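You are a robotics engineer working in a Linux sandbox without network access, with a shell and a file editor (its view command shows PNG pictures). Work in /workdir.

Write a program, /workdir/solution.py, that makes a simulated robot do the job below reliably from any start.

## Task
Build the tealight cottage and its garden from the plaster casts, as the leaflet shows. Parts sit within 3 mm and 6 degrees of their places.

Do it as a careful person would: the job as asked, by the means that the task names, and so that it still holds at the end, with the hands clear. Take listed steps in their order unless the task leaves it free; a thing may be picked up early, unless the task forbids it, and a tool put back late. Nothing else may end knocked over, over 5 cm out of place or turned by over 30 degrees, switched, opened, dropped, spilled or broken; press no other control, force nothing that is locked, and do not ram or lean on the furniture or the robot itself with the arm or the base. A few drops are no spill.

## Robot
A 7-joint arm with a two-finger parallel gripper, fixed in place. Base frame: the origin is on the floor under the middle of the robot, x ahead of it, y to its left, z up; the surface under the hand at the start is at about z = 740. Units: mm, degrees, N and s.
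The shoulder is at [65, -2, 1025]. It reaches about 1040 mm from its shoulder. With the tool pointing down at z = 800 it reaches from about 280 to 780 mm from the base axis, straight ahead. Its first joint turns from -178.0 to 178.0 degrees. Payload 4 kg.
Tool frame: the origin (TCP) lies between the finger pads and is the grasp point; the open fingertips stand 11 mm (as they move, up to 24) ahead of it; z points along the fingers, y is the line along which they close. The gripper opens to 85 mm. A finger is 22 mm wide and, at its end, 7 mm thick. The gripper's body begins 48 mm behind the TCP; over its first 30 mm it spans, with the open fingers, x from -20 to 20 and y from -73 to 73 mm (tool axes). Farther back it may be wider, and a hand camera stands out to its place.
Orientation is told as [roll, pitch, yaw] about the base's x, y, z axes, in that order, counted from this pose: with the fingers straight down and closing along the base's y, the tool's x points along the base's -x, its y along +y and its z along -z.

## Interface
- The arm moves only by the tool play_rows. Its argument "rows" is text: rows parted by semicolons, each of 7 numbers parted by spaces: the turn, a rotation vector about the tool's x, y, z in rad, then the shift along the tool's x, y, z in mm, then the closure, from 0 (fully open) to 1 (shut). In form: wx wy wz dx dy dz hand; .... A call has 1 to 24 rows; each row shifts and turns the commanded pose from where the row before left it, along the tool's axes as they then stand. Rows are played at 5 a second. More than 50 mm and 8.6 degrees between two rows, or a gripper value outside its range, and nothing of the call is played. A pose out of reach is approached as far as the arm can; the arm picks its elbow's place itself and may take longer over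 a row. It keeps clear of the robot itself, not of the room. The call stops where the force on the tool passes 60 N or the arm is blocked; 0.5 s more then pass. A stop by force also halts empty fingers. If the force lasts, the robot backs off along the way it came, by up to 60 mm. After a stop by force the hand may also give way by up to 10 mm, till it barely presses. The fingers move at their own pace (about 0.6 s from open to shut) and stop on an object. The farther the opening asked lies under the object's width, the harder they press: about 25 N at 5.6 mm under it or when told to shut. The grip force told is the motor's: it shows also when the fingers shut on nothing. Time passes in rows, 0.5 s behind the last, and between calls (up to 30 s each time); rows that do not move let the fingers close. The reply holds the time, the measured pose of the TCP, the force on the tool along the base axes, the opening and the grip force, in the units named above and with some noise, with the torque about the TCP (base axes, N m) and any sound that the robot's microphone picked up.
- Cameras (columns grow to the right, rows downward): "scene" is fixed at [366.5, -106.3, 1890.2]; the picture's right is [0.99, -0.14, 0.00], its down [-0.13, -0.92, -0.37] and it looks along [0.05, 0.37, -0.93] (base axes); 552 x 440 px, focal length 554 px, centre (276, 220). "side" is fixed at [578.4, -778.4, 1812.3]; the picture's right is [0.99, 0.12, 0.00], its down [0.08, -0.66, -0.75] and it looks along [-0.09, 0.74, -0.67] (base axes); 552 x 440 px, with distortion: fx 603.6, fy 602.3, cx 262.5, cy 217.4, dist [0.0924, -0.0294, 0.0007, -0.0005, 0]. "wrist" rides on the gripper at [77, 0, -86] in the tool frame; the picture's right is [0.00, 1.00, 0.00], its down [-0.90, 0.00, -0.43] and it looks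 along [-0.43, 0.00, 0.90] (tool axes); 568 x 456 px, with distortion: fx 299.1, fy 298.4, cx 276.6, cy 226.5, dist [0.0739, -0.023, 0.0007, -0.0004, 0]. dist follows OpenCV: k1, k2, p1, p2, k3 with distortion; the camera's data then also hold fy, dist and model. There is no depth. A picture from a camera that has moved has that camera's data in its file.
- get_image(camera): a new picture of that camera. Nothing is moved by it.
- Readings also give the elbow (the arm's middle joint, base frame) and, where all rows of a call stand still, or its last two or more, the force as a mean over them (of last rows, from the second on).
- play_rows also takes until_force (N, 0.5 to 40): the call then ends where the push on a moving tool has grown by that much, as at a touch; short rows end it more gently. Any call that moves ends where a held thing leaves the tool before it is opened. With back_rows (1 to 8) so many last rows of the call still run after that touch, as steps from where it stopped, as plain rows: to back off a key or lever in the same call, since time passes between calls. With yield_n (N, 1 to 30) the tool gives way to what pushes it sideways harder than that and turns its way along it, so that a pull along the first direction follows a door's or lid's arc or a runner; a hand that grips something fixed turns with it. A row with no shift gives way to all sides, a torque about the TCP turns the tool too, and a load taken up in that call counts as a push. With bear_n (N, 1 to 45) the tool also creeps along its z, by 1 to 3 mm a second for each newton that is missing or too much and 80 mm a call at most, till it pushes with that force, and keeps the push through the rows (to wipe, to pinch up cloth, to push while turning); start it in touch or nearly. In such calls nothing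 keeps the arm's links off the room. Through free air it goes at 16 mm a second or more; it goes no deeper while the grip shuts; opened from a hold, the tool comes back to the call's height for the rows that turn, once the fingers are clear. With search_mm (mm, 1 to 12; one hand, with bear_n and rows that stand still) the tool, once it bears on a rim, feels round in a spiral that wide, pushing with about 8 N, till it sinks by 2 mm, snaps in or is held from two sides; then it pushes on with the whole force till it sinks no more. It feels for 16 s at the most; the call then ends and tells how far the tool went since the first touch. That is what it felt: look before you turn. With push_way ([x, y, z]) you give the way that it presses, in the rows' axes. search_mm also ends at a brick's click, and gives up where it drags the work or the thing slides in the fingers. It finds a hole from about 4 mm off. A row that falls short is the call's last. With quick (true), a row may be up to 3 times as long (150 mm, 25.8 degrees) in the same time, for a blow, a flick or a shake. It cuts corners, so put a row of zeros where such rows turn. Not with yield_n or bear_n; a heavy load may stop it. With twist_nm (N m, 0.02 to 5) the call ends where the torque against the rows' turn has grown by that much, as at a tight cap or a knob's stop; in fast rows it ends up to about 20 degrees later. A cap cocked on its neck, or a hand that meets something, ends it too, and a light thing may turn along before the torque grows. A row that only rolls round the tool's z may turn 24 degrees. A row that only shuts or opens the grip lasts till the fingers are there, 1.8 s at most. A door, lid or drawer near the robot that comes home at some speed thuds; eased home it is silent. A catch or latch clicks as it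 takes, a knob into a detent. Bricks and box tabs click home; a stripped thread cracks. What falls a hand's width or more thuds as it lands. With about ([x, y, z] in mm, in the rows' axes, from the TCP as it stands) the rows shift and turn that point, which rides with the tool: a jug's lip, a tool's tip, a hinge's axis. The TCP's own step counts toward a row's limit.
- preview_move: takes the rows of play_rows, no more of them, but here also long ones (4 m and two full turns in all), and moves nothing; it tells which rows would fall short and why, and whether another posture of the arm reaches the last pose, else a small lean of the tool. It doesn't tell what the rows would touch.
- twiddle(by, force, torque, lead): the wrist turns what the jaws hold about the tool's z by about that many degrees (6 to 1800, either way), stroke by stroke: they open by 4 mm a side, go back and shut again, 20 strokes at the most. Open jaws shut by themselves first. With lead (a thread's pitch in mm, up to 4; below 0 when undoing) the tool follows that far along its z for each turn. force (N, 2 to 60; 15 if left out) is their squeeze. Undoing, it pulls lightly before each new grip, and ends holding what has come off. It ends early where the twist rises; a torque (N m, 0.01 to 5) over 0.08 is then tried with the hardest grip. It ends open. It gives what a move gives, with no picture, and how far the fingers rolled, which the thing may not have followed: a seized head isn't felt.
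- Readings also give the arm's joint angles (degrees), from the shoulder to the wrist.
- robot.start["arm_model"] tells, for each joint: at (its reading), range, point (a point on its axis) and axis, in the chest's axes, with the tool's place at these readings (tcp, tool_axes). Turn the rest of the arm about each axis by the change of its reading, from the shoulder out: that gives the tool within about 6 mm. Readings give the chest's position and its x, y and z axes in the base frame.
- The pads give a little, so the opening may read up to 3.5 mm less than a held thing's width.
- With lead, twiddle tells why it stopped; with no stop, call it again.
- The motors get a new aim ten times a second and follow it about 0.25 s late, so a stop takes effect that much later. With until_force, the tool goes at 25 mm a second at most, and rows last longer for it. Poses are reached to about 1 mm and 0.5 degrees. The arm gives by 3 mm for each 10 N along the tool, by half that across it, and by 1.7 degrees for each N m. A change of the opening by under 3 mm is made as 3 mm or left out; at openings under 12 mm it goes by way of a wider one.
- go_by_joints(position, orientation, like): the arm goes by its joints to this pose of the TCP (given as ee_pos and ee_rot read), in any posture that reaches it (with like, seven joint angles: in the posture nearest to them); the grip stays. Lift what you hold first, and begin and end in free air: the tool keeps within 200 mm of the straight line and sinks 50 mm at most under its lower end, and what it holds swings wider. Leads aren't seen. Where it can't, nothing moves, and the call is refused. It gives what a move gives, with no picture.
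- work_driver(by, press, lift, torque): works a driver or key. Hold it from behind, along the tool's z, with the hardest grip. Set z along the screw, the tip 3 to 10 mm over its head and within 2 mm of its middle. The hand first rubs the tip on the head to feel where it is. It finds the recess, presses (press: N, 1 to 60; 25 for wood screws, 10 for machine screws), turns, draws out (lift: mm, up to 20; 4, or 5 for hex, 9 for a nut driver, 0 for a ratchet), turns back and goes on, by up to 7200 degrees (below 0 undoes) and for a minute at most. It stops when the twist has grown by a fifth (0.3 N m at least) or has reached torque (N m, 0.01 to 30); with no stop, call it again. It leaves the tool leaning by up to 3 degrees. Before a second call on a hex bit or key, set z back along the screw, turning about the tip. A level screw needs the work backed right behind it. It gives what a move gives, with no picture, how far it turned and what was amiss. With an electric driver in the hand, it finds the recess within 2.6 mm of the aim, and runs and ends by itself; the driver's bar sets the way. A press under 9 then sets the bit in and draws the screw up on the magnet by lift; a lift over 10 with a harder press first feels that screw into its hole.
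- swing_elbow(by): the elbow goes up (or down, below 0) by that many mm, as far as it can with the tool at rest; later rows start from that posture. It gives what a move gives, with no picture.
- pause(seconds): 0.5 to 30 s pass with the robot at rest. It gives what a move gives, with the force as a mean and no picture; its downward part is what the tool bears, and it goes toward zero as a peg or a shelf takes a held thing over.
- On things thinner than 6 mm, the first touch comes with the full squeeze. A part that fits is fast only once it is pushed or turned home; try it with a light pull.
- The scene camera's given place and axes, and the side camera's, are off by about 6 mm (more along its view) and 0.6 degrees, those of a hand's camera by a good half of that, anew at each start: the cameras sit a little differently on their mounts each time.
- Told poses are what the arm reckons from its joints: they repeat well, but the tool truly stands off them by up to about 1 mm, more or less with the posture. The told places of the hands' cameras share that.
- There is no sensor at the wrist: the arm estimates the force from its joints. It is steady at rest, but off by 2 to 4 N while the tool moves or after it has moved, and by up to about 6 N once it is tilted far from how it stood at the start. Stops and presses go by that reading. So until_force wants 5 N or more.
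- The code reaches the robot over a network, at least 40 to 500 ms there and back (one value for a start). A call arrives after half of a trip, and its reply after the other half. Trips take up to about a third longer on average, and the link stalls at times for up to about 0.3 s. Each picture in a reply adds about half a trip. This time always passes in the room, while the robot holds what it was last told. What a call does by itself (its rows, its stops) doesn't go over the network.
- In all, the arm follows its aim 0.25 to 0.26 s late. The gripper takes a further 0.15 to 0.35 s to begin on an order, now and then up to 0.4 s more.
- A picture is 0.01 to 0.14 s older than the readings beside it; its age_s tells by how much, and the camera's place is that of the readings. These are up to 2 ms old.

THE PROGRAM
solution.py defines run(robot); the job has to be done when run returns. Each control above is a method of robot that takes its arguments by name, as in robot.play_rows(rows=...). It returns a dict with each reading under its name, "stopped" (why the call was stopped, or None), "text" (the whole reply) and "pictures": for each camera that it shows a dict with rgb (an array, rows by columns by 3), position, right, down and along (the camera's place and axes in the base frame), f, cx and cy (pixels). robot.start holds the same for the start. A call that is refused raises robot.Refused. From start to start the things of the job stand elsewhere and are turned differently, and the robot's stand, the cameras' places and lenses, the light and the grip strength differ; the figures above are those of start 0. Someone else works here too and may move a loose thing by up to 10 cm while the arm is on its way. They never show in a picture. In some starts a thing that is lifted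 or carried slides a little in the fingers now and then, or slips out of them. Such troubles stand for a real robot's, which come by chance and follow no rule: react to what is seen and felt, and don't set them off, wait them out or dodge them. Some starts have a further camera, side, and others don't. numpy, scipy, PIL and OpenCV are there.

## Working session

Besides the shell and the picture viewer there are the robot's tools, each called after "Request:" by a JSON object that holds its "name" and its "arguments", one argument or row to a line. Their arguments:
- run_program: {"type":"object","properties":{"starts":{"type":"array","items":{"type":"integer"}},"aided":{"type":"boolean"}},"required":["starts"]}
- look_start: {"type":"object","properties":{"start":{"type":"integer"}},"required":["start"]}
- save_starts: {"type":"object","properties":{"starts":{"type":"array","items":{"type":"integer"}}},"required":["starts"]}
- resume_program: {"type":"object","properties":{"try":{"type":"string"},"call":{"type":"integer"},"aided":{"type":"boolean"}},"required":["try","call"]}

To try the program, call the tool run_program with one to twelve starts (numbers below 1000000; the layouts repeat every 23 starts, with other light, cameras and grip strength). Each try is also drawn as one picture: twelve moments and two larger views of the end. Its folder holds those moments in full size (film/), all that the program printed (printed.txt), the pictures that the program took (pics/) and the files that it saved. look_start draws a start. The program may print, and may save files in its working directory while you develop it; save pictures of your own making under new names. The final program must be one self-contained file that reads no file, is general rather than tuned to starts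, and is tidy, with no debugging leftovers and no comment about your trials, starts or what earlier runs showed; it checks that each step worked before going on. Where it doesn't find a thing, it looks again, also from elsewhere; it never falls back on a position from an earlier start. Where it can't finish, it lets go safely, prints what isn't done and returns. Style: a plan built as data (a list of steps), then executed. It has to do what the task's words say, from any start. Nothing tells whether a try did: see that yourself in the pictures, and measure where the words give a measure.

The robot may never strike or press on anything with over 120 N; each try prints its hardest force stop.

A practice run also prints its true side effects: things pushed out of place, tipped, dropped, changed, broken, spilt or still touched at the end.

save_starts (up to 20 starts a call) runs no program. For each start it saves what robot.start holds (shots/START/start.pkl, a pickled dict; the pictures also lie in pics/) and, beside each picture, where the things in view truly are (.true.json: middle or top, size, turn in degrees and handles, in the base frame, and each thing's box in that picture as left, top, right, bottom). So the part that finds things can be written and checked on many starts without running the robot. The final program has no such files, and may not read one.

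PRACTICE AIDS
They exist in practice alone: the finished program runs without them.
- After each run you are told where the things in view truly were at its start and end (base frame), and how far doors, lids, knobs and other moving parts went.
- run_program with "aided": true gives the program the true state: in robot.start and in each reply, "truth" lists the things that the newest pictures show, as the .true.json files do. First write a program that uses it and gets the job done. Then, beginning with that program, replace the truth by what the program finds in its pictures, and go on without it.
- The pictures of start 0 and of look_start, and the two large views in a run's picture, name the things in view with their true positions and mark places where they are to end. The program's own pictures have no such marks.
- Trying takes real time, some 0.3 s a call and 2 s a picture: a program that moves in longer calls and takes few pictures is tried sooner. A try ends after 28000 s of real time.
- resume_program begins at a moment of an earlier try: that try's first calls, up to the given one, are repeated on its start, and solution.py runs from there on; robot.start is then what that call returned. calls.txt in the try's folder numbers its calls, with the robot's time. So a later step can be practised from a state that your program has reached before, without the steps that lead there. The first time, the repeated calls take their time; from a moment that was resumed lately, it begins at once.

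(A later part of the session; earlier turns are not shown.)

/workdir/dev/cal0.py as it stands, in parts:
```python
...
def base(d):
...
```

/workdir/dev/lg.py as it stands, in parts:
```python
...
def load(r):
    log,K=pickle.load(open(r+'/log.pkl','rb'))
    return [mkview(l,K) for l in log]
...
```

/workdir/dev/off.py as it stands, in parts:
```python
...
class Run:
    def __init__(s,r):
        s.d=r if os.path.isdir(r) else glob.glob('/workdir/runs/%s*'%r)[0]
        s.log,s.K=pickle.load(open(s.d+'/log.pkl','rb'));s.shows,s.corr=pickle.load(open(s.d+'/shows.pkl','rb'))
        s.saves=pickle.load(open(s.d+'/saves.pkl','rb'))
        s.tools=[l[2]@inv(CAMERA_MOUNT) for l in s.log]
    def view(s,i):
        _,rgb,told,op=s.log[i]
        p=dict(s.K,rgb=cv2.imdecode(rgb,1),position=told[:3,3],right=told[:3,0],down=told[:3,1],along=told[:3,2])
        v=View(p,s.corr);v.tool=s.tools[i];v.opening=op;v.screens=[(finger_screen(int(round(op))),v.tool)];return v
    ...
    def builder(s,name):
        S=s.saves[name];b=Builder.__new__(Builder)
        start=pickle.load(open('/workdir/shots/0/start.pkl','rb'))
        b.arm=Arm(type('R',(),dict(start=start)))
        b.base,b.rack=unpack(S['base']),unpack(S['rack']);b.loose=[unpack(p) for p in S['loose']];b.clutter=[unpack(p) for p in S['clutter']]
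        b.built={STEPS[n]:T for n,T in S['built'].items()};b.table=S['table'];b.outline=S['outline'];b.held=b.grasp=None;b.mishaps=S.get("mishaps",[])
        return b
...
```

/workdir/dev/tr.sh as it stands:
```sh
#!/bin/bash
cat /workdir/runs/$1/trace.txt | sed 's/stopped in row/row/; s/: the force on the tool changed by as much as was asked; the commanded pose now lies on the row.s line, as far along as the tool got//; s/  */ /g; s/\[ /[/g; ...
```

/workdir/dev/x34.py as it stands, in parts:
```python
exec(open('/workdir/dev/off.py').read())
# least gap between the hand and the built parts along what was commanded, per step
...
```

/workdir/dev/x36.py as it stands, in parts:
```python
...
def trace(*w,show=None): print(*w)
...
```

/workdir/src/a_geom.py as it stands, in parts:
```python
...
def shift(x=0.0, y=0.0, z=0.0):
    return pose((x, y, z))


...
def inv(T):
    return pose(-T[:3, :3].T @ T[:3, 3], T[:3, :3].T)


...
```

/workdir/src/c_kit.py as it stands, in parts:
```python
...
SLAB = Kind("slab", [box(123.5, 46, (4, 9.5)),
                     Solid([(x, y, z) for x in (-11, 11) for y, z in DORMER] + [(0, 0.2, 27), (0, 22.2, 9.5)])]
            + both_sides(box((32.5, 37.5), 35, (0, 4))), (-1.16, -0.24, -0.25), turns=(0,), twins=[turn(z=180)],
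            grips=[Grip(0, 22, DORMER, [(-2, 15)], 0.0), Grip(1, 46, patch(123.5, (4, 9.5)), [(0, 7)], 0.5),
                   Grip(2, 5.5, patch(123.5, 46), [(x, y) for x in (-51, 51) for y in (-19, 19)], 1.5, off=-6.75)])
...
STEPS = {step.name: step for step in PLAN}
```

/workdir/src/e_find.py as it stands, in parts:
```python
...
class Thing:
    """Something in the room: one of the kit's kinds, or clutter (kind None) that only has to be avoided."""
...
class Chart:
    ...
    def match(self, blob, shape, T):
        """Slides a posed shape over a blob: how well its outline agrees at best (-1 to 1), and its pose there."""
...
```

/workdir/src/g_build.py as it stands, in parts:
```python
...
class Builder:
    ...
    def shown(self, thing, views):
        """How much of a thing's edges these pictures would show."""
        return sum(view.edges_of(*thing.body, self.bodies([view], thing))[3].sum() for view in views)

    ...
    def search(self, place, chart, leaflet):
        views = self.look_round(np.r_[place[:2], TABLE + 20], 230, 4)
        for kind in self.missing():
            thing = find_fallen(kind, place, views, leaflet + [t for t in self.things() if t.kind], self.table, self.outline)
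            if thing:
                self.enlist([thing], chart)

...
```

```bash
cd /workdir && python3 - <<'E'
import pickle,re
C=pickle.load(open('runs/060_start120/calls.pkl','rb'))
k0=int(re.search(r'STEP window wall @(\d+)',open('runs/060_start120/trace.txt').read())[1])
for i in range(k0,k0+75):
    n,k,r=C[i]
    if n=='get_image': print(i,'img');continue
    rows=k.get('rows','').split(';')
    print(i,n,len(rows),rows[-1],{a:b for a,b in k.items() if a!='rows'},r.get('ee_pos'),r.get('ft_force'),r.get('opening'),r.get('finger_force'),r.get('stopped'),re.findall(r'[Ss]ound.*|crash.*|heard.*',r['text']))
E
```

```text
218 play_rows 1 0.000 0.000 0.000 0.0 0.0 0.0 0.788 {} [531.6, 538.5, 855.8] [3.1, 0.8, -1.3] 18.4 0.1 None []
219 play_rows 1 0.000 0.000 0.000 0.0 0.0 0.0 0.788 {} [531.6, 538.5, 855.8] [3.1, 0.9, -1.3] 18.4 0.0 None []
220 play_rows 23 0.000 0.000 0.000 -0.0 0.0 0.0 0.788 {} [396.4, 610.8, 842.8] [0.8, 1.7, -0.6] 18.4 0.1 None []
221 swing_elbow 1  {'by': 22} [396.2, 611.1, 843.2] [2.2, 0.4, -1.7] 17.9 0.0 None []
222 img
223 play_rows 1 -0.000 -0.001 0.004 0.2 0.5 0.5 0.788 {} [396.3, 611.1, 841.9] [3.0, 0.9, -0.3] 17.9 0.0 None []
224 play_rows 12 0.000 -0.000 0.000 0.0 0.0 0.0 0.788 {'until_force': 9.0} [391.4, 615.3, 807.9] [1.5, 1.7, 0.0] 17.9 0.0 None []
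225 img
226 play_rows 1 0.000 0.000 0.000 0.0 0.0 0.0 0.882 {} [391.5, 615.3, 808.1] [1.5, 1.6, 0.0] 9.9 0.0 None []
227 play_rows 1 0.000 0.000 0.000 0.0 0.0 0.0 0.882 {} [391.5, 615.3, 808.0] [1.5, 1.6, 0.0] 9.9 0.0 None []
228 play_rows 1 0.000 0.000 0.000 0.0 0.0 0.0 0.923 {} [391.5, 615.4, 808.1] [1.6, 1.6, 0.1] 7.2 0.0 None []
229 play_rows 1 0.000 0.000 0.000 0.0 0.0 0.0 0.923 {} [391.5, 615.4, 808.1] [1.5, 1.7, 0.1] 7.2 0.7 None []
230 play_rows 1 0.000 0.000 0.000 0.0 0.0 0.0 0.961 {} [391.5, 615.3, 808.1] [1.5, 1.5, -0.1] 6.7 39.4 None []
231 play_rows 1 0.000 0.000 0.000 0.0 0.0 0.0 0.961 {} [391.5, 615.4, 808.1] [1.5, 1.6, 0.0] 6.7 39.5 None []
232 play_rows 8 0.000 0.000 0.000 -0.0 0.0 0.0 0.961 {} [391.1, 615.6, 838.6] [1.6, 1.0, -2.1] 6.7 39.3 None []
233 img
234 play_rows 21 -0.007 -0.004 0.065 -2.3 3.6 -0.4 0.961 {} [442.7, 594.6, 898.3] [2.1, 0.5, 0.3] 6.7 39.7 None []
235 play_rows 20 -0.006 0.004 0.065 2.5 3.5 0.3 0.961 {} [518.1, 551.8, 898.9] [2.3, 1.9, -2.0] 6.7 39.7 None []
236 play_rows 20 0.000 -0.000 -0.000 0.0 -0.0 -0.0 0.961 {} [573.0, 515.1, 886.3] [4.6, 0.3, -1.4] 6.7 39.5 None []
237 img
238 play_rows 9 0.000 0.000 0.000 -0.0 0.0 0.0 0.961 {} [572.6, 516.2, 873.6] [2.7, 1.2, -2.5] 6.7 39.8 None []
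239 img
240 play_rows 5 -0.000 -0.000 -0.000 0.0 -0.0 -0.0 0.961 {} [572.1, 514.8, 871.9] [3.6, 1.1, -0.5] 6.7 39.5 None []
241 img
242 play_rows 5 0.000 -0.000 -0.000 -0.0 0.0 -0.0 0.961 {} [572.6, 516.2, 872.9] [4.3, -0.6, -2.4] 6.7 39.5 None []
243 img
244 play_rows 5 0.000 -0.000 -0.000 0.0 -0.0 0.0 0.961 {} [571.1, 516.2, 873.4] [3.0, -0.1, -1.6] 6.7 39.6 None []
245 img
246 play_rows 5 -0.000 -0.000 0.000 0.0 0.0 -0.0 0.961 {} [572.5, 515.4, 873.6] [2.1, -0.8, -1.6] 6.7 39.0 None []
247 img
248 play_rows 5 -0.000 -0.000 0.000 0.0 0.0 -0.0 0.961 {} [572.7, 515.0, 872.4] [2.6, 0.1, -2.4] 6.7 39.3 None []
249 play_rows 18 0.000 0.000 0.000 -0.0 0.0 -0.0 0.961 {'until_force': 6.0} [572.4, 515.0, 833.3] [1.6, 0.2, -1.6] 8.0 28.4 None ['heard: crash']
250 play_rows 1 0.000 0.000 0.000 0.0 0.0 0.0 0.788 {} [572.4, 515.0, 833.4] [1.7, 0.2, -1.2] 18.4 0.1 None []
251 play_rows 1 0.000 0.000 0.000 0.0 0.0 0.0 0.788 {} [572.4, 515.0, 833.3] [1.7, 0.2, -1.2] 18.4 0.1 None []
252 play_rows 8 0.000 0.000 0.000 0.0 -0.0 0.0 0.788 {} [566.8, 517.2, 867.7] [2.0, 1.2, -1.7] 18.4 0.0 None []
253 img
254 play_rows 19 0.000 -0.000 -0.000 0.0 -0.0 -0.0 0.788 {} [533.4, 522.1, 875.4] [3.9, -0.8, -2.9] 18.4 0.1 None []
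255 img
256 play_rows 23 -0.000 -0.000 -0.000 -0.0 0.0 0.0 0.788 {} [557.3, 484.1, 880.1] [1.1, 1.0, -2.0] 18.4 0.1 None []
257 swing_elbow 1  {'by': 19} [557.3, 484.1, 880.3] [2.2, 0.5, -1.3] 18.4 0.0 None []
258 img
259 play_rows 3 0.000 0.000 0.000 0.0 0.0 0.0 0.788 {} [557.3, 484.1, 880.1] [2.2, 0.5, -1.4] 18.4 0.0 None []
260 play_rows 1 0.000 0.000 0.000 0.0 0.0 0.0 0.642 {} [557.3, 484.1, 880.1] [2.1, 0.5, -1.3] 30.4 0.1 None []
261 play_rows 1 0.000 0.000 0.000 0.0 0.0 0.0 0.642 {} [557.3, 484.1, 880.1] [2.1, 0.5, -1.4] 30.4 0.0 None []
262 play_rows 11 0.000 0.000 0.000 0.0 -0.0 0.0 0.642 {} [557.5, 484.2, 1050.0] [1.2, 1.3, -1.0] 30.4 0.1 None []
263 play_rows 1 0.000 0.000 0.000 0.0 0.0 0.0 0.000 {} [557.5, 484.2, 1049.8] [1.4, 1.2, -0.9] 84.8 0.1 None []
264 play_rows 1 0.000 0.000 0.000 0.0 0.0 0.0 0.000 {} [557.5, 484.2, 1049.8] [1.2, 1.2, -1.0] 84.8 0.1 None []
265 play_rows 16 0.000 0.000 0.000 -0.0 0.0 0.0 0.000 {} [183.5, 399.7, 1050.8] [4.4, 0.7, -2.5] 84.8 0.0 None []
266 img
267 play_rows 10 -0.000 -0.000 -0.000 0.0 0.0 0.0 0.000 {} [329.5, 321.4, 1049.6] [1.3, -0.7, -2.3] 84.8 0.0 None []
268 img
269 play_rows 10 0.000 -0.000 0.000 0.0 -0.0 -0.0 0.000 {} [434.3, 189.8, 1050.6] [2.5, 0.3, -1.8] 84.8 0.1 None []
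270 img
271 play_rows 10 0.000 -0.000 0.000 0.0 -0.0 -0.0 0.000 {} [478.8, 28.6, 1050.2] [3.7, 1.0, -1.1] 84.8 0.0 None []
272 img
273 play_rows 12 0.000 -0.000 -0.000 0.0 0.0 -0.0 0.000 {} [755.7, -73.9, 1050.1] [2.3, -0.1, -2.4] 84.8 0.1 None []
274 img
275 play_rows 10 -0.000 -0.000 -0.000 0.0 -0.0 0.0 0.000 {} [747.7, 133.3, 1050.5] [3.5, 1.8, -2.5] 84.8 0.1 None []
276 img
277 play_rows 10 -0.000 0.000 0.000 -0.0 -0.0 0.0 0.000 {} [677.9, 327.9, 1048.8] [3.4, -0.1, -0.5] 84.8 0.1 None []
278 img
279 play_rows 10 0.000 0.000 -0.000 -0.0 -0.0 0.0 0.000 {} [555.0, 494.6, 1049.4] [4.0, 0.6, -0.1] 84.8 0.1 None []
280 img
281 play_rows 10 0.000 -0.000 0.000 -0.0 0.0 0.0 0.000 {} [388.4, 617.5, 1050.3] [2.7, -0.9, -1.4] 84.8 0.0 None []
282 img
283 play_rows 10 0.000 -0.000 -0.000 -0.0 -0.0 -0.0 0.000 {} [193.4, 686.4, 1048.9] [3.4, 0.1, -0.1] 84.8 0.1 None []
284 img
285 play_rows 10 -0.000 -0.000 -0.000 0.0 -0.0 0.0 0.000 {} [-12.7, 695.6, 1048.8] [2.4, -0.3, -0.2] 84.8 0.0 None []
286 img
287 play_rows 18 -0.000 0.000 0.000 0.0 -0.0 -0.0 0.000 {} [335.1, 549.7, 938.4] [2.8, 1.8, -1.4] 84.8 0.0 None []
288 img
289 play_rows 22 0.000 0.000 -0.000 -0.0 0.0 -0.0 0.000 {} [289.4, 493.1, 927.6] [1.7, -0.2, -0.2] 84.8 0.0 None []
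290 img
291 play_rows 15 0.000 -0.000 0.130 0.2 1.3 0.0 0.000 {} [304.6, 485.2, 927.8] [2.2, 0.2, -1.0] 84.8 0.1 None []
292 play_rows 14 0.000 -0.000 -0.000 0.0 0.0 -0.0 0.000 {} [315.6, 479.0, 927.8] [1.4, 1.3, -1.4] 84.8 0.0 None []
```

```bash
cd /workdir && cat > dev/x35.py <<'E'
import pickle,sys,glob,re,os,numpy as np
rows=[]
for d in sorted(glob.glob('/workdir/runs/0[3-9]*')):
    if not os.path.exists(d+'/calls.pkl'): continue
    C=pickle.load(open(d+'/calls.pkl','rb'))
    try: N=float(re.search(r' N ([\d.]+)',open(d+'/printed.txt').read())[1])
    except Exception: continue
    P=[(round(85*(1-float(k['rows'].split()[-1])),1),r) for n,k,r in C if n=='play_rows']
    for i in range(3,len(P)-1):
        o,r=P[i]
        if abs(o-3.3)<0.15 and 6.2<P[i-1][0]<6.6 and N>24:
            rows.append((P[i-1][1]['finger_force'],P[i-2][1]['finger_force'],P[i-1][1]['opening'],P[i+1][1]['finger_force']/N,N,P[i+1][1]['finger_force'],P[i+1][1]['opening'],d[-12:],P[i-3][0]))
pickle.dump(rows,open('/tmp/r35.pkl','wb'))
A=np.array([r[:7] for r in rows])
for lo,hi in [(0,.25),(.25,.55),(.55,.75),(.75,1.0),(1.0,1.4),(1.4,1.8),(1.8,2.3),(2.3,3),(3,4),(4,9)]:
    s=A[(A[:,0]>=lo)&(A[:,0]<hi)];q=np.sort(s[:,3])[::-1]
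    print(lo,hi,len(s),'low share %.2f'%(q<0.85).mean(),'median hi %.2f'%np.median(q[q>0.85]),'top',q[:8].round(2))
for r in sorted(rows,key=lambda r:-r[3]):
    if r[0]>0.25 and r[3]>1.1: print(*[round(x,2) if not isinstance(x,str) else x for x in r])
E
python3 dev/x35.py
```

```text
0 0.25 18 low share 0.22 median hi 1.11 top [1.28 1.27 1.24 1.23 1.19 1.15 1.11 1.11]
0.25 0.55 8 low share 0.12 median hi 1.00 top [1.05 1.04 1.   1.   1.   0.99 0.97 0.64]
0.55 0.75 15 low share 0.13 median hi 1.03 top [1.2  1.13 1.11 1.1  1.03 1.03 1.03 1.02]
0.75 1.0 22 low share 0.32 median hi 1.04 top [1.14 1.14 1.06 1.05 1.04 1.04 1.04 1.04]
1.0 1.4 26 low share 0.31 median hi 1.02 top [1.15 1.12 1.06 1.05 1.04 1.03 1.03 1.02]
1.4 1.8 24 low share 0.25 median hi 1.03 top [1.14 1.1  1.1  1.08 1.08 1.07 1.04 1.04]
1.8 2.3 23 low share 0.22 median hi 1.04 top [1.15 1.13 1.1  1.08 1.07 1.05 1.04 1.04]
2.3 3 8 low share 0.38 median hi 1.03 top [1.18 1.05 1.03 1.03 1.03 0.69 0.67 0.61]
3 4 11 low share 0.36 median hi 1.04 top [1.05 1.05 1.04 1.04 1.03 1.02 1.02 0.68]
4 9 7 low share 0.29 median hi 1.04 top [1.07 1.06 1.04 1.03 1.02 0.66 0.57]
0.7 0.0 7.2 1.2 32.9 39.5 6.7 060_start120 10.0
2.7 2.5 6.9 1.18 28.0 32.9 6.9 /058_start77 18.0
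1.0 0.9 6.8 1.15 31.5 36.2 6.8 /057_start72 10.0
2.0 1.5 6.8 1.15 27.1 31.1 6.8 060_start123 10.0
0.9 0.2 6.6 1.14 33.0 37.7 6.6 /057_start64 10.0
0.8 0.8 6.8 1.14 31.5 35.8 6.8 /057_start72 10.0
1.5 1.4 7.0 1.14 27.9 31.7 6.7 /058_start74 18.0
1.8 0.6 6.7 1.13 27.9 31.5 6.7 /058_start74 18.0
0.6 0.7 6.8 1.13 27.1 30.5 6.8 060_start123 10.0
1.3 2.1 6.8 1.12 29.3 32.8 6.8 /057_start62 18.0
0.6 0.0 7.3 1.11 27.1 30.1 6.8 060_start123 10.0
1.6 2.0 6.8 1.1 33.7 37.1 6.8 /058_start78 10.0
```

```bash
cd /workdir && python3 - <<'E'
import glob,re
for f in sorted(glob.glob('/workdir/runs/0[3-9]*/trace.txt')):
    st='';L=open(f).read().split('\n')
    for i,l in enumerate(L):
        if l.startswith('STEP'): st=l.strip()
        m=re.match(r'opening ([\d.]+) ([\d.]+)',l)
        if m and float(m[1])<8 and float(m[2])<9:
            ev=[]
            for q in L[i+1:]:
                if q.startswith(('STEP','opening')): break
                if re.search('SLID|UNST|TROUB|SOUND|pressed',q): ev.append(re.sub(r'\s+',' ',q)[:70])
            print(f.split('/')[-2],st,m[1],m[2],ev)
E
```

```text
046_start22 STEP left fence @924 6.0 4.6 ['[2/2] hold SLID 0.7 [0.68 0.68 0.55] [ 0. -0.2 0. ] [ 0.03 -0.07 0.02 ', 'pressed - [-0.5 0.6 1.9] [ 0.2 -0.32 0.62] depth 7.8']
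046_start22 STEP right fence @953 6.4 3.4 ['pressed - [1. 0.2 1.4] [-0.47 0.27 0.84] depth 7.8']
051_start109 STEP front slab @815 5.0 4.5 ['TROUBLE no grasp suits it T2 @959']
052_start1 STEP window wall @206 7.2 3.8 ['pressed - [-1.6 1.2 1.7] [-0.06 -0.49 0.59] depth 56']
052_start1 STEP left wall @233 7.2 5.4 ['pressed - [-0.8 0.1 1.6] [ 0.15 -0.19 0.3 ] depth 56']
052_start1 STEP right wall @260 7.2 4.7 ['pressed - [-1.7 0.6 2.6] [0.24 0.22 0.41] depth 56']
052_start1 STEP door wall @286 6.7 4.2 ['pressed - [-1.6 -0.6 2.4] [-0.06 -0.4 0.32] depth 56']
052_start109 STEP window wall @212 6.9 4.0 ['pressed - [ 0.7 -1.9 0.2] [-0.22 -0.22 0.1 ] depth 56']
052_start109 STEP left wall @252 7.3 5.4 ['pressed - [-1.9 -0.5 -0.1] [-0.18 -0.69 36.1 ] depth 56', '[93/87] hold SLID 0.66 [0.61 0.69 0.58] [0. 8. 0.] [ 0.01 0.33 0.01 0.', 'pressed - [-0.6 -0.4 0.4] [-0.03 0.35 21.9 ] depth 56', '[99/89] hold SLID 0.85 [0.65 0.56 0.71] [ 1.6 -4.2 -6.5] [ 0.07 0.32 0', 'UNSTEADY']
052_start109 STEP left wall @252 6.9 4.6 ['pressed - [-2. 0.7 1.5] [-0.15 -0.63 3.96] depth 56']
052_start109 STEP right wall @321 6.9 5.5 ['pressed - [-0.6 0.7 0.7] [0.11 0.2 0.79] depth 56']
052_start109 STEP door wall @350 7.3 4.7 ['pressed - [-1.6 0.7 -0.9] [-0.77 0.92 14.82] depth 56', 'pressed - [-1.5 1.4 -1. ] [-0.43 0.92 12.69] depth 56', 'UNSTEADY', '[172/123] hold SLID 0.64 [0.39 0.24 0.45] [ 3.9 15.9 -18.5] [-0.01 -0.', 'TROUBLE the door wall is not where it was T0 @405']
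052_start109 STEP door wall @350 7.3 3.7 ['[185/151] hold SLID 0.82 [0.63 1.03 0.81] [1.5 1.7 0. ] [ 0.04 -0.33 0']
052_start109 STEP door wall @350 7.3 4.0 ['pressed - [-1. -1.2 0.9] [-0.25 0.29 22.87] depth 56', 'pressed - [0.7 0. 0. ] [-0.17 1.16 17.66] depth 56', '[226/168] hold SLID 0.89 [0.93 1.11] [ 0. -2. 0.] [-0.04 0.22 -0.01 0.', 'pressed - [-1.2 0.4 0.4] [0.09 0.23 6.99] depth 56']
052_start110 STEP window wall @200 6.9 4.0 ['pressed - [-1.1 1.7 -0.1] [ 0.11 -0.05 0.48] depth 56']
052_start110 STEP left wall @232 6.9 4.5 ['pressed - [-2.3 1.2 0.4] [-0.61 -0.49 -0.22] depth 56']
052_start110 STEP right wall @262 7.2 4.6 ['pressed - [-0.5 1.7 -0.4] [-0.03 -0.09 0.06] depth 56']
052_start110 STEP door wall @292 7.2 3.9 ['pressed - [-0.5 2.8 0.1] [0.08 0.1 0.19] depth 56']
052_start110 STEP left fence @596 6.0 4.0 ['pressed - [-1.7 1.9 2.3] [0.52 0.31 4.11] depth 7.8', '[256/190] hold SLID 0.89 [0.53 0.44 0.79] [-4.1 -0.3 9.5] [ 0.01 -0.21', 'UNSTEADY']
052_start110 STEP left fence @596 6.0 4.7 ['pressed - [-2.6 2. 3.2] [0.45 0.59 3.17] depth 7.8']
052_start110 STEP right fence @691 6.0 0.2 ['TROUBLE the fingers did not close on it as expected T1 @732']
052_start110 STEP right fence @691 6.0 4.7 ['pressed - [-2. 2. -0.4] [-1.21 0.56 3.49] depth 7.8', '[277/231] hold SLID 0.9 [0.58 0.39 0.78] [-4.1 -0.3 9.5] [-0.05 -0.21 ', 'UNSTEADY']
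052_start110 STEP right fence @691 6.0 3.8 ['pressed - [-1.1 0.5 -0.2] [0.05 0.17 0.39] depth 7.8']
052_start116 STEP window wall @194 6.8 4.1 ['pressed - [-0.7 -0.6 1.9] [-0.55 -0.43 0.31] depth 56']
052_start116 STEP left wall @226 6.8 3.9 ['pressed - [-2.5 0. 0.7] [1.13 0.11 0.78] depth 56']
052_start116 STEP right wall @262 7.2 4.5 ['[70/76] hold SLID 0.93 [1.01 1.07 0.94] [ 0. -1. 0.] [-0.01 0.02 0. -0', 'pressed - [-1.7 0. 1. ] [-0.82 0.15 0.25] depth 56']
052_start116 STEP door wall @290 7.2 3.9 ['pressed - [-1.8 -0.8 1.3] [-0.11 0.13 0.3 ] depth 56']
052_start13 STEP window wall @209 6.8 4.2 ['pressed - [ 1.1 -1.4 0.9] [ 0.13 -0.21 0.27] depth 56']
052_start13 STEP left wall @243 6.8 4.5 ['pressed - [-0.1 -0.7 0.4] [-0.3 -0.21 0.51] depth 56']
052_start13 STEP right wall @264 6.8 4.1 ['pressed - [ 1. -0.9 1.5] [0.03 0.14 0.14] depth 56']
052_start13 STEP door wall @288 7.3 4.6 ['pressed - [ 0.6 -2.1 1.3] [ 0.43 -0.44 0.65] depth 56']
052_start13 STEP right gable @346 5.9 6.0 ['pressed - [ 1.8 -2.2 2.5] [-0.48 0.02 0.7 ] depth 7.2']
052_start13 STEP right fence @618 5.9 5.2 ['pressed - [ 2.6 -2.1 1.2] [-0.05 -0.18 0.22] depth 7.8']
052_start22 STEP window wall @210 6.9 4.2 ['pressed - [-0.4 -0.3 1.6] [ 0.25 -0.39 0.46] depth 56']
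052_start22 STEP left wall @251 6.9 4.8 ['pressed - [0.2 0.6 0.8] [-0.45 0.56 0.26] depth 56']
052_start22 STEP right wall @274 6.9 4.5 ['pressed - [1. 0.5 0.3] [-0.2 -0.02 0.91] depth 56']
052_start22 STEP door wall @298 6.9 4.3 ['pressed - [0.7 1.3 0.6] [-0.21 0.57 0.38] depth 56']
052_start22 STEP right fence @545 6.0 5.0 ['pressed - [ 0.8 -2.2 1.4] [-0.12 -0.45 0.31] depth 7.8']
052_start27 STEP window wall @219 6.8 3.9 ['pressed - [ 0.2 -0.7 1.4] [ 0.48 -0.05 0.57] depth 56']
052_start27 STEP left wall @258 7.2 5.0 ['pressed - [ 0.8 -0.2 1.4] [-0.1 0.37 0.2 ] depth 56']
052_start27 STEP right wall @279 6.8 3.9 ['pressed - [ 0.4 -0.5 0.6] [-0.27 0.24 0.41] depth 56']
052_start27 STEP door wall @300 7.2 4.0 ['pressed - [ 1.1 -0.9 1.1] [ 0.5 -0.73 0.51] depth 56']
052_start27 STEP left fence @612 6.1 3.7 ['pressed - [ 0.3 -0.8 1. ] [-0.04 0.1 0.34] depth 7.8']
052_start27 STEP right fence @654 6.1 5.2 ['pressed - [ 2.4 -0.1 0.6] [0.85 0.22 0.23] depth 7.8']
052_start34 STEP window wall @210 6.8 3.9 ['pressed - [ 0.7 -0.9 2.5] [-0.06 -0.4 0.51] depth 56']
052_start34 STEP left wall @247 7.2 5.0 ['pressed - [ 0.2 -0.5 2.4] [-0.53 0.45 0.68] depth 56']
052_start34 STEP right wall @270 6.8 4.0 ['pressed - [ 0. -0.8 1.9] [-0.71 0.33 0.16] depth 56']
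052_start34 STEP door wall @298 6.8 3.9 ['pressed - [ 0.5 -1.9 1.6] [-0.52 0.4 0.25] depth 56']
052_start43 STEP window wall @186 6.8 3.7 ['pressed - [-0.7 -1.1 1.1] [-0.51 -0.38 0.49] depth 56']
052_start43 STEP left wall @217 6.8 5.0 ['[55/69] hold SLID 0.96 [1.08 1.12] [ 0. -1. 0.] [ 0.04 0.07 -0.01 -0.0', 'pressed - [ 1.1 -0.2 0.7] [-0.45 -0.24 0.55] depth 56']
052_start43 STEP right wall @247 7.2 4.5 ['[77/79] hold SLID 0.96 [1.08 1.09 0.97] [ 0. -0.7 0. ] [-0.02 -0.08 -0', 'pressed - [1.1 0.7 0.7] [0.28 0.53 0.51] depth 56']
052_start43 STEP door wall @270 7.2 3.9 ['pressed - [0.9 1. 0.9] [-0.23 -0.13 0.28] depth 56']
052_start46 STEP window wall @201 6.8 4.3 ['pressed - [-0.3 -1.4 0.8] [ 0.12 -0.04 0.77] depth 56']
052_start46 STEP left wall @238 6.8 4.1 ['pressed - [-0.3 -0.7 1. ] [0.04 0.32 0.62] depth 56']
052_start46 STEP right wall @286 6.8 4.1 ['pressed - [ 0.7 -0.6 -0.2] [0.09 0.65 0.91] depth 56']
052_start46 STEP door wall @317 7.2 3.9 ['pressed - [-0.6 -1.4 0.8] [0.8 0.19 0.36] depth 56']
052_start49 STEP window wall @210 6.9 5.0 ['pressed - [1. 0.9 2.1] [0.46 0.4 0.43] depth 56']
052_start49 STEP left wall @250 6.9 4.6 ['pressed - [-1.4 -1.1 0.2] [0.18 0.2 0.2 ] depth 56']
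052_start49 STEP right wall @292 6.9 4.9 ['pressed - [1.2 0.7 0.3] [-0.17 0.41 0.39] depth 56']
052_start49 STEP door wall @314 7.1 4.5 ['pressed - [-0.1 1.6 -0.6] [-0.36 0.22 0.29] depth 56']
052_start49 STEP right gable @375 6.0 4.7 ['pressed - [0.1 0.3 2.3] [-0.16 -0.85 0.73] depth 7.2']
052_start49 STEP left fence @575 6.0 4.0 ['pressed - [-0.6 0. 0.7] [0.19 0.56 0.15] depth 7.8']
052_start49 STEP right fence @622 6.0 6.0 ['pressed - [ 0. 2.6 -1.9] [ 0.22 -0.38 0.59] depth 7.8']
052_start9 STEP window wall @198 6.8 4.5 ['pressed - [-0.1 0.7 -0.4] [-0.48 -0.38 0.63] depth 56']
052_start9 STEP left wall @233 7.2 5.1 ['pressed - [-1. -0.7 0.2] [0.16 0.43 0.55] depth 56']
052_start9 STEP right wall @258 6.8 5.5 ['pressed - [-1.7 -1. -0.3] [-0.39 -0.05 1.15] depth 56']
052_start9 STEP door wall @288 7.2 4.0 ['pressed - [-1.5 -1.1 -1.4] [-0.44 0.13 0.15] depth 56']
052_start9 STEP left fence @615 6.0 3.8 ['[254/189] hold SLID 0.76 [0.65 0.78 0.68] [-0.4 -0.6 0. ] [ 0.01 -0.18', 'pressed - [-1. -1. 1.] [ 0.03 -0.39 0.38] depth 7.8']
052_start9 STEP right fence @667 6.0 5.2 ['pressed - [-1.5 0.7 -0.7] [-0. 0.34 0.23] depth 7.8']
```

```bash
cd /workdir && cat > dev/x36.py <<'E'
import pickle,sys,glob,re,os,numpy as np
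out=[]
for d in sorted(glob.glob('/workdir/runs/0[56]*')):
    if not os.path.exists(d+'/calls.pkl') or not open(d+'/trace.txt').read().count('STEP tealight'): continue
    C=pickle.load(open(d+'/calls.pkl','rb'))
    P=[(round(85*(1-float(k['rows'].split()[-1])),1),r) for n,k,r in C if n=='play_rows']
    if P[0][0]>0: continue
    g=[(P[i][1]['finger_force'],P[i][1]['opening'],P[i][1].get('clock')) for i in (0,1)]
    N=g[1][0]
    if N<24: continue
    w=[P[i+1][1]['finger_force'] for i in range(3,len(P)-1) if abs(P[i][0]-3.3)<0.15 and 6.2<P[i-1][0]<6.6 and P[i-1][1]['finger_force']>.3]
    w=[x for x in w if x>.85*N]
    if not w: continue
    s=int(d.split('start')[1])
    out.append((s%23,s,d[-13:],g,np.round(np.array(w)/N,2).tolist()))
for o in sorted(out): print(*o)
E
python3 dev/x36.py
```

```text
0 69 s/057_start69 [(33.5, 0.0, 1.4), (34.0, 0.0, 2.4)] [1.0, 1.02, 0.98]
1 1 ns/054_start1 [(33.9, 0.0, 1.4), (34.7, 0.0, 2.3)] [1.03, 1.04, 1.0]
1 70 s/057_start70 [(32.1, 0.0, 1.3), (32.2, 0.0, 2.3)] [1.03, 1.02, 1.02, 0.97]
1 116 /054_start116 [(33.4, 0.0, 1.4), (33.6, 0.0, 2.4)] [1.02, 1.04, 1.06, 1.05]
3 49 s/054_start49 [(35.2, 0.0, 1.5), (35.0, 0.0, 2.5)] [1.03, 1.04]
3 72 s/057_start72 [(31.6, 0.0, 2.2), (31.5, 0.0, 3.3)] [1.15, 1.14]
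4 27 s/054_start27 [(32.9, 0.0, 1.4), (32.6, 0.0, 2.1)] [1.05]
4 73 s/057_start73 [(31.4, 0.0, 1.6), (30.9, 0.0, 2.4)] [1.07, 1.08, 1.05]
4 119 /060_start119 [(26.4, 0.0, 1.4), (26.4, 0.0, 2.2)] [1.04, 1.02, 1.02]
5 74 s/058_start74 [(28.1, 0.0, 1.4), (27.9, 0.0, 2.2)] [1.14, 1.13, 1.1]
5 120 /060_start120 [(32.8, 0.0, 1.6), (32.9, 0.0, 2.3)] [1.2]
7 99 s/060_start99 [(30.2, 0.0, 1.5), (30.5, 0.0, 2.6)] [1.04, 1.01]
8 77 s/058_start77 [(28.0, 0.0, 1.4), (28.0, 0.0, 2.2)] [1.18]
8 123 /060_start123 [(27.1, 0.0, 1.5), (27.1, 0.0, 2.3)] [1.13, 1.15, 1.11]
9 9 ns/054_start9 [(32.7, 0.0, 1.5), (32.6, 0.0, 2.4)] [1.05, 1.04, 1.05, 1.03]
9 78 s/058_start78 [(34.4, 0.0, 1.4), (33.7, 0.0, 2.1)] [1.06, 1.08, 1.1, 1.05]
10 79 s/058_start79 [(28.3, 0.0, 1.5), (28.0, 0.0, 2.6)] [1.0, 1.03, 1.03]
12 81 s/058_start81 [(25.6, 0.0, 1.4), (26.1, 0.0, 2.1)] [0.99, 0.97]
13 13 s/054_start13 [(31.6, 0.0, 1.6), (31.3, 0.0, 2.7)] [1.03, 1.04, 1.04]
14 83 s/058_start83 [(36.6, 0.0, 1.4), (35.9, 0.0, 2.2)] [1.03, 0.99]
16 62 s/057_start62 [(29.9, 0.0, 1.5), (29.3, 0.0, 2.5)] [1.12, 1.1, 1.06]
16 85 s/058_start85 [(33.7, 0.0, 1.4), (33.6, 0.0, 2.2)] [1.01, 1.01, 1.04]
17 109 /054_start109 [(33.7, 0.0, 1.4), (34.2, 0.0, 2.4)] [1.02, 1.02, 1.01, 1.02]
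18 64 s/057_start64 [(32.7, 0.0, 1.5), (33.0, 0.0, 2.4)] [1.14, 1.07, 1.08, 1.0]
18 110 /054_start110 [(31.1, 0.0, 1.6), (31.7, 0.0, 2.4)] [1.02, 0.98]
19 65 s/057_start65 [(32.0, 0.0, 1.5), (31.9, 0.0, 2.7)] [1.03, 1.04, 1.04, 1.0]
20 43 s/054_start43 [(31.9, 0.0, 1.5), (32.7, 0.0, 2.6)] [1.01, 1.0, 1.02, 0.96]
21 67 s/057_start67 [(35.3, 0.0, 1.4), (35.5, 0.0, 2.2)] [1.01]
22 22 s/054_start22 [(32.7, 0.0, 1.6), (33.3, 0.0, 2.7)] [1.03, 1.03, 0.98]
22 68 s/057_start68 [(30.2, 0.0, 1.4), (30.7, 0.0, 2.2)] [1.0, 1.03, 1.03, 0.99]
22 137 /060_start137 [(24.6, 0.0, 1.4), (25.2, 0.0, 2.1)] [1.04, 1.04]
```

```bash
cd /workdir && cat > dev/x37.py <<'E'
exec(open('/workdir/dev/off.py').read())
import re
trace=lambda *a,**k:None
for d in sorted(glob.glob('/workdir/runs/%s*'%sys.argv[1])):
    R=Run(d);st='';i=None;held=None
    for l in open(d+'/trace.txt'):
        if l.startswith('STEP'): st=l[5:].split(' @')[0]
        m=re.match(r'\[(\d+)/(\d+)\] hold',l)
        if m: i=int(m[2])
        m=re.search(r'^base ([\d.]+) (\[.*\])',l)
        if m and i is not None and st=='front slab':
            b=R.builder(st);v=R.view(i)
            print(d[-8:],st,i,m[1],re.sub(r'\s+',' ',m[2]),'shown w/o held',round(b.shown(b.base,[v])))
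        if not re.match(r'\[(\d+)/(\d+)\] hold',l): i=None
E
python3 dev/x37.py 060_start91; python3 dev/x37.py 060_start137;  python3 dev/x37.py 058_start8;  dev/tr.sh 060_start91 | sed -n '/STEP front slab/,/TROUBLE/p'
```

```text
_start91 front slab 133 0.91 [ 0.26 -0. -0.31 0.03 -0. 0.01] shown w/o held 270
_start91 front slab 134 0.82 [ 0.29 -1.67 -0.05 0. -0. -0.24] shown w/o held 224
_start91 front slab 135 0.72 [ 1.87 -1.13 -0.1 0.01 -0.01 -0.69] shown w/o held 229
_start91 front slab 136 0.0 [0. 0. 0. 0. 0. 0.] shown w/o held 231
_start91 front slab 157 0.81 [ 0.61 0. -0.02 0. -0. 0.11] shown w/o held 268
_start91 front slab 158 0.0 [0. 0. 0. 0. 0. 0.] shown w/o held 222
_start91 front slab 159 0.0 [0. 0. 0. 0. 0. 0.] shown w/o held 223
start137 front slab 138 0.89 [ 0.06 0.63 0.04 0.04 -0. -0.04] shown w/o held 277
start137 front slab 139 0.87 [-0.27 -0.17 0.14 0.01 0. -0.01] shown w/o held 273
start137 front slab 140 0.85 [ 0.28 0.11 0.09 0. -0. 0.02] shown w/o held 214
start137 front slab 141 0.89 [-0.15 -1.81 -0.18 -0.01 -0. -0.04] shown w/o held 265
start137 front slab 142 0.84 [-0.21 -0.38 -0.05 -0.01 -0.01 -0.09] shown w/o held 217
_start80 front slab 154 0.92 [ 0.19 -0.32 0.03 0.02 0.01 -0.01] shown w/o held 343
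_start80 front slab 155 0.93 [ 0.11 0.19 0.06 0. -0. 0.01] shown w/o held 295
_start80 front slab 156 0.85 [-0.56 -0.37 -0.06 -0. 0. -0.38] shown w/o held 296
_start80 front slab 157 0.88 [-0.24 -0.65 0.05 0.01 0. -0.12] shown w/o held 295
_start80 front slab 158 0.85 [ 0.05 1. -0.06 -0. 0. 0.07] shown w/o held 299
_start80 front slab 159 0.92 [-0.02 -0.47 -0.1 -0.01 0. 0.01] shown w/o held 283
_start81 front slab 137 0.98 [ 0.44 0.2 -0.42 0.12 0.03 -0.03] shown w/o held 614
_start81 front slab 138 0.98 [-0.16 -0. 0.01 0.07 0.02 -0.01] shown w/o held 625
_start81 front slab 139 0.98 [0.02 0.04 0.36 0.04 0.01 0. ] shown w/o held 627
_start81 front slab 140 0.98 [-0.1 -0.16 -0.16 0.03 -0.01 0.03] shown w/o held 627
_start81 front slab 141 0.98 [ 0.11 -0.1 -0.04 0.03 0.01 0. ] shown w/o held 627
_start81 front slab 142 0.98 [-0.07 0.11 0.16 0.01 -0. -0.03] shown w/o held 626
_start82 front slab 133 0.83 [ 0.18 0.22 -0.06 0. 0. 0.04] shown w/o held 248
_start82 front slab 134 0.9 [-0.26 0.04 0.01 0.02 -0.01 -0.01] shown w/o held 188
_start82 front slab 135 0.9 [ 0.1 -0.16 -0.09 0.01 -0. 0.01] shown w/o held 180
_start82 front slab 136 0.91 [ 0.04 0.19 -0.15 0.01 -0.02 -0.01] shown w/o held 196
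_start82 front slab 137 0.9 [ 0.04 -0.13 0.06 0.01 -0.02 -0.02] shown w/o held 194
_start82 front slab 138 0.93 [-0.07 0.07 -0.05 0.01 0.01 0. ] shown w/o held 181
_start83 front slab 136 0.93 [ 0.05 0.29 -0.25 0.02 -0.03 -0. ] shown w/o held 266
_start83 front slab 137 0.94 [-0.13 -0.41 -0.16 0.04 0.01 0.07] shown w/o held 216
_start83 front slab 138 0.91 [ 0.06 0.27 -0. 0.02 0.01 -0.01] shown w/o held 194
_start83 front slab 139 0.92 [ 0.36 -0.04 0.17 0.02 0.03 0.01] shown w/o held 200
_start83 front slab 140 0.92 [-0.39 -0.14 -0.28 0.02 -0. -0.04] shown w/o held 208
_start84 front slab 144 0.95 [-0.02 -0.15 -0.02 0.12 -0. 0.01] shown w/o held 617
_start84 front slab 145 0.95 [-0.13 0.11 -0.11 0.08 -0. 0.03] shown w/o held 621
_start84 front slab 146 0.95 [ 0.2 0.07 0.05 0.03 -0.02 -0.03] shown w/o held 620
_start84 front slab 147 0.96 [ 0.11 -0.05 0.14 0.01 0.01 -0.01] shown w/o held 619
_start84 front slab 148 0.96 [-0.28 0.04 -0.02 0.01 -0. 0.02] shown w/o held 620
_start84 front slab 149 0.96 [ 0.12 0.03 -0.16 -0.01 0.01 -0. ] shown w/o held 622
_start85 front slab 130 0.84 [-0.08 1.47 -0.11 0.02 -0. 0. ] shown w/o held 257
_start85 front slab 131 0.94 [ 0.03 -1.65 -0.12 0.01 0.01 -0.07] shown w/o held 186
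_start85 front slab 132 0.9 [ 0.18 0.09 -0.05 0. -0. -0.01] shown w/o held 204
_start85 front slab 133 0.92 [-0.24 -0.16 -0.07 -0.01 -0.01 -0.04] shown w/o held 205
STEP front slab @429
[181/130] pin slab 0.93 [129. 107.] [0.4 -2.1 0.3 -0. -0. -0.]
grasp True 2.7 22 lean 40 2 tips 0 38
[182/131] between 0.87 [0.11 0.57 0.31 -0.01 0.05 0.02] [-0.49 -0.26 0.2 0.17 0.48 0.22]
STOP @438 row 1: the held thing left the tool; the commanded pose is now the measured one
opening 21.9 17.6 [-1.7 -2. 0.5]
[183/132] hold 0.76 [1. 0.98 0.85] [0. 0. 0.] [-0.07 0.19 -0.37 0.05 0.07 -0.03]
[184/133] hold 0.77 [1. 1. 0.91] [0. 0. 0.] [-0.09 0.21 -0.45 0.05 0.06 -0.07]
base 0.91 [0.26 -0. -0.31 0.03 -0. 0.01]
[185/133] guide left gable 0 [-0.13 0.08 0.]
[186/133] guide right gable 0 [0.37 -0.04 0.]
miss [0.47 -3.42 12.61] [-0.18 0.14 -0.08] stray 0.99
[187/134] hold SLID 0.86 [0.9 0.98 0.9] [0.1 0.7 0.] [0.06 -0. -0.11 0.02 -0.06 0.2]
base 0.82 [0.29 -1.67 -0.05 0. -0. -0.24]
[188/134] guide left gable 0 [0.03 -0.02 -0.]
[189/134] guide right gable 0 [0.04 -0.35 -0.]
miss [-0.67 1.42 -0.96] [-0.44 0.13 -0.12] stray 1.25
[190/135] hold 0.88 [1.13] [0. 0. 0.] [0.05 -0.01 -0.11 0.02 -0.07 0.2]
base 0.72 [1.87 -1.13 -0.1 0.01 -0.01 -0.69]
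[191/135] guide left gable 0 [-0.01 0.09 0.]
[192/135] guide right gable 0 [-0.16 0.06 0.]
miss [-1.38 1.47 0.05] [-0.93 0.21 -0.1] stray 2.01
[193/136] hold 0.91 [1.14] [0. 0. 0.] [0.08 0.06 -0.12 -0.01 -0.04 0.26]
base 0.0 [0. 0. 0. 0. 0. 0.]
hidden base 2 ridge 0.24
TROUBLE the base is not where it was T0 @452
```

```bash
cd /workdir && python3 - <<'E'
s=open('dev/x37.py').read()
s=s.replace("b=R.builder(st);v=R.view(i)","b=R.builder(st);v=R.view(i);S=STEPS[st];P=b.base.T@S.place;way=P[:3,:3]@S.way;k=next((q for q in L[n:n+5] if q.startswith('miss')),'miss [0 0 0]');up=float(k[6:].split(']')[0].split()[2]);b.held=Thing(SLAB,inv(v.tool)@shift(*way*(9.5+up))@P)")
s=s.replace("for l in open(d+'/trace.txt'):","L=open(d+'/trace.txt').readlines()\n    for n,l in enumerate(L):").replace("st=='front slab'","st.endswith('slab')").replace("w/o held","")
open('dev/x37.py','w').write(s)
E
(python3 dev/x37.py 060;  python3 dev/x37.py 058) | awk '$NF<110' | awk '{print $NF, $0}' | sort -n | cut -c1-110
```

```text
0 _start91 front slab 136 0.0 [0. 0. 0. 0. 0. 0.] shown  0
1 _start91 front slab 134 0.82 [ 0.29 -1.67 -0.05 0. -0. -0.24] shown  1
1 _start91 front slab 135 0.72 [ 1.87 -1.13 -0.1 0.01 -0.01 -0.69] shown  1
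1 _start91 front slab 158 0.0 [0. 0. 0. 0. 0. 0.] shown  1
1 _start91 front slab 159 0.0 [0. 0. 0. 0. 0. 0.] shown  1
22 start137 front slab 140 0.85 [ 0.28 0.11 0.09 0. -0. 0.02] shown  22
28 _start91 front slab 133 0.91 [ 0.26 -0. -0.31 0.03 -0. 0.01] shown  28
29 _start91 front slab 157 0.81 [ 0.61 0. -0.02 0. -0. 0.11] shown  29
53 start137 front slab 138 0.89 [ 0.06 0.63 0.04 0.04 -0. -0.04] shown  53
56 start119 front slab 145 0.85 [-0.03 -0.58 0.05 -0. 0.03 0.16] shown  56
61 start137 front slab 142 0.84 [-0.21 -0.38 -0.05 -0.01 -0.01 -0.09] shown  61
65 _start74 front slab 195 0.91 [ 0.25 0.2 -0.13 0.02 0.02 0.12] shown  65
65 _start74 front slab 196 0.93 [-0.25 -0.07 -0.08 0.01 0.03 -0.01] shown  65
65 _start74 front slab 197 0.88 [-0.03 0.23 0.06 0. 0.02 0.01] shown  65
69 _start99 front slab 134 0.89 [-0.21 0.38 -0.46 0.02 0.02 0.04] shown  69
70 start137 front slab 141 0.89 [-0.15 -1.81 -0.18 -0.01 -0. -0.04] shown  70
72 _start76 front slab 161 0.93 [ 0.04 0.32 -0.13 0.02 -0. -0.01] shown  72
74 _start76 front slab 162 0.96 [-0.05 -0.08 -0.12 0.01 0. 0.07] shown  74
75 start125 front slab 141 0.94 [-0.05 -0.07 0.12 -0. -0. -0.05] shown  75
78 start125 front slab 140 0.97 [-0.15 -0.08 -0.06 0. 0. 0.02] shown  78
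79 start122 front slab 146 0.94 [-0.36 0. -0.45 0.02 -0. -0.06] shown  79
80 start137 front slab 139 0.87 [-0.27 -0.17 0.14 0.01 0. -0.01] shown  80
82 _start74 front slab 194 0.9 [ 0.11 -0.21 0.37 -0.02 -0.01 -0.13] shown  82
82 _start74 front slab 199 0.89 [ 0.08 0.21 0.03 0.01 0.01 -0.01] shown  82
82 _start82 front slab 134 0.9 [-0.26 0.04 0.01 0.02 -0.01 -0.01] shown  82
82 _start82 front slab 135 0.9 [ 0.1 -0.16 -0.09 0.01 -0. 0.01] shown  82
82 _start82 front slab 137 0.9 [ 0.04 -0.13 0.06 0.01 -0.02 -0.02] shown  82
84 _start82 front slab 138 0.93 [-0.07 0.07 -0.05 0.01 0.01 0. ] shown  84
84 _start85 front slab 130 0.84 [-0.08 1.47 -0.11 0.02 -0. 0. ] shown  84
84 _start85 front slab 131 0.94 [ 0.03 -1.65 -0.12 0.01 0.01 -0.07] shown  84
85 _start80 front slab 155 0.93 [ 0.11 0.19 0.06 0. -0. 0.01] shown  85
85 _start80 front slab 156 0.85 [-0.56 -0.37 -0.06 -0. 0. -0.38] shown  85
85 _start80 front slab 157 0.88 [-0.24 -0.65 0.05 0.01 0. -0.12] shown  85
85 _start80 front slab 159 0.92 [-0.02 -0.47 -0.1 -0.01 0. 0.01] shown  85
85 _start82 front slab 133 0.83 [ 0.18 0.22 -0.06 0. 0. 0.04] shown  85
86 _start80 front slab 158 0.85 [ 0.05 1. -0.06 -0. 0. 0.07] shown  86
86 _start99 front slab 135 0.93 [-0.2 -0.08 -0.03 -0. 0.01 0.02] shown  86
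87 _start74 front slab 198 0.89 [ 0.03 -0.29 -0.02 0.01 0.01 0.02] shown  87
89 _start82 front slab 136 0.91 [ 0.04 0.19 -0.15 0.01 -0.02 -0.01] shown  89
89 _start85 front slab 132 0.9 [ 0.18 0.09 -0.05 0. -0. -0.01] shown  89
89 start124 front slab 136 0.84 [-0.29 0.45 -0.14 0.03 -0.02 0.01] shown  89
89 start124 front slab 138 0.94 [-0.23 -0.26 -0.12 0.01 -0.01 -0.03] shown  89
91 _start83 front slab 136 0.93 [ 0.05 0.29 -0.25 0.02 -0.03 -0. ] shown  91
92 start119 front slab 149 0.89 [ 0.17 -0.04 0.36 0.01 -0.01 0.02] shown  92
93 start124 front slab 137 0.9 [ 0.17 -0.03 -0.05 0. -0.01 0.02] shown  93
93 start124 front slab 140 0.91 [ 0.14 -0.09 -0.06 0.02 0. 0.03] shown  93
94 start124 front slab 139 0.94 [-0.12 0.01 0.15 -0. -0.02 0. ] shown  94
95 start119 front slab 147 0.92 [-0.12 0.13 0.1 0.02 -0.02 -0.03] shown  95
95 start124 front slab 141 0.91 [ 0.24 0.36 -0. 0. 0.01 0.01] shown  95
96 _start83 front slab 139 0.92 [ 0.36 -0.04 0.17 0.02 0.03 0.01] shown  96
96 start119 front slab 150 0.93 [-0.05 -0.02 -0.12 0. -0.03 -0.03] shown  96
97 _start83 front slab 138 0.91 [ 0.06 0.27 -0. 0.02 0.01 -0.01] shown  97
97 start119 front slab 148 0.94 [-0.06 0.15 -0.18 0.01 -0. 0.02] shown  97
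98 start122 front slab 148 0.97 [ 0.06 0. -0.11 0. 0. -0.03] shown  98
99 _start83 front slab 137 0.94 [-0.13 -0.41 -0.16 0.04 0.01 0.07] shown  99
99 start122 front slab 147 0.97 [ 0.01 -0.15 0.13 0. 0. -0. ] shown  99
101 _start85 front slab 133 0.92 [-0.24 -0.16 -0.07 -0.01 -0.01 -0.04] shown  101
101 start119 front slab 146 0.92 [-0.05 0.85 -0.19 0.03 -0.02 -0.15] shown  101
104 _start83 front slab 140 0.92 [-0.39 -0.14 -0.28 0.02 -0. -0.04] shown  104
108 _start78 front slab 146 0.91 [-0.83 -0.04 -0.26 0.01 -0. -0.01] shown  108
```

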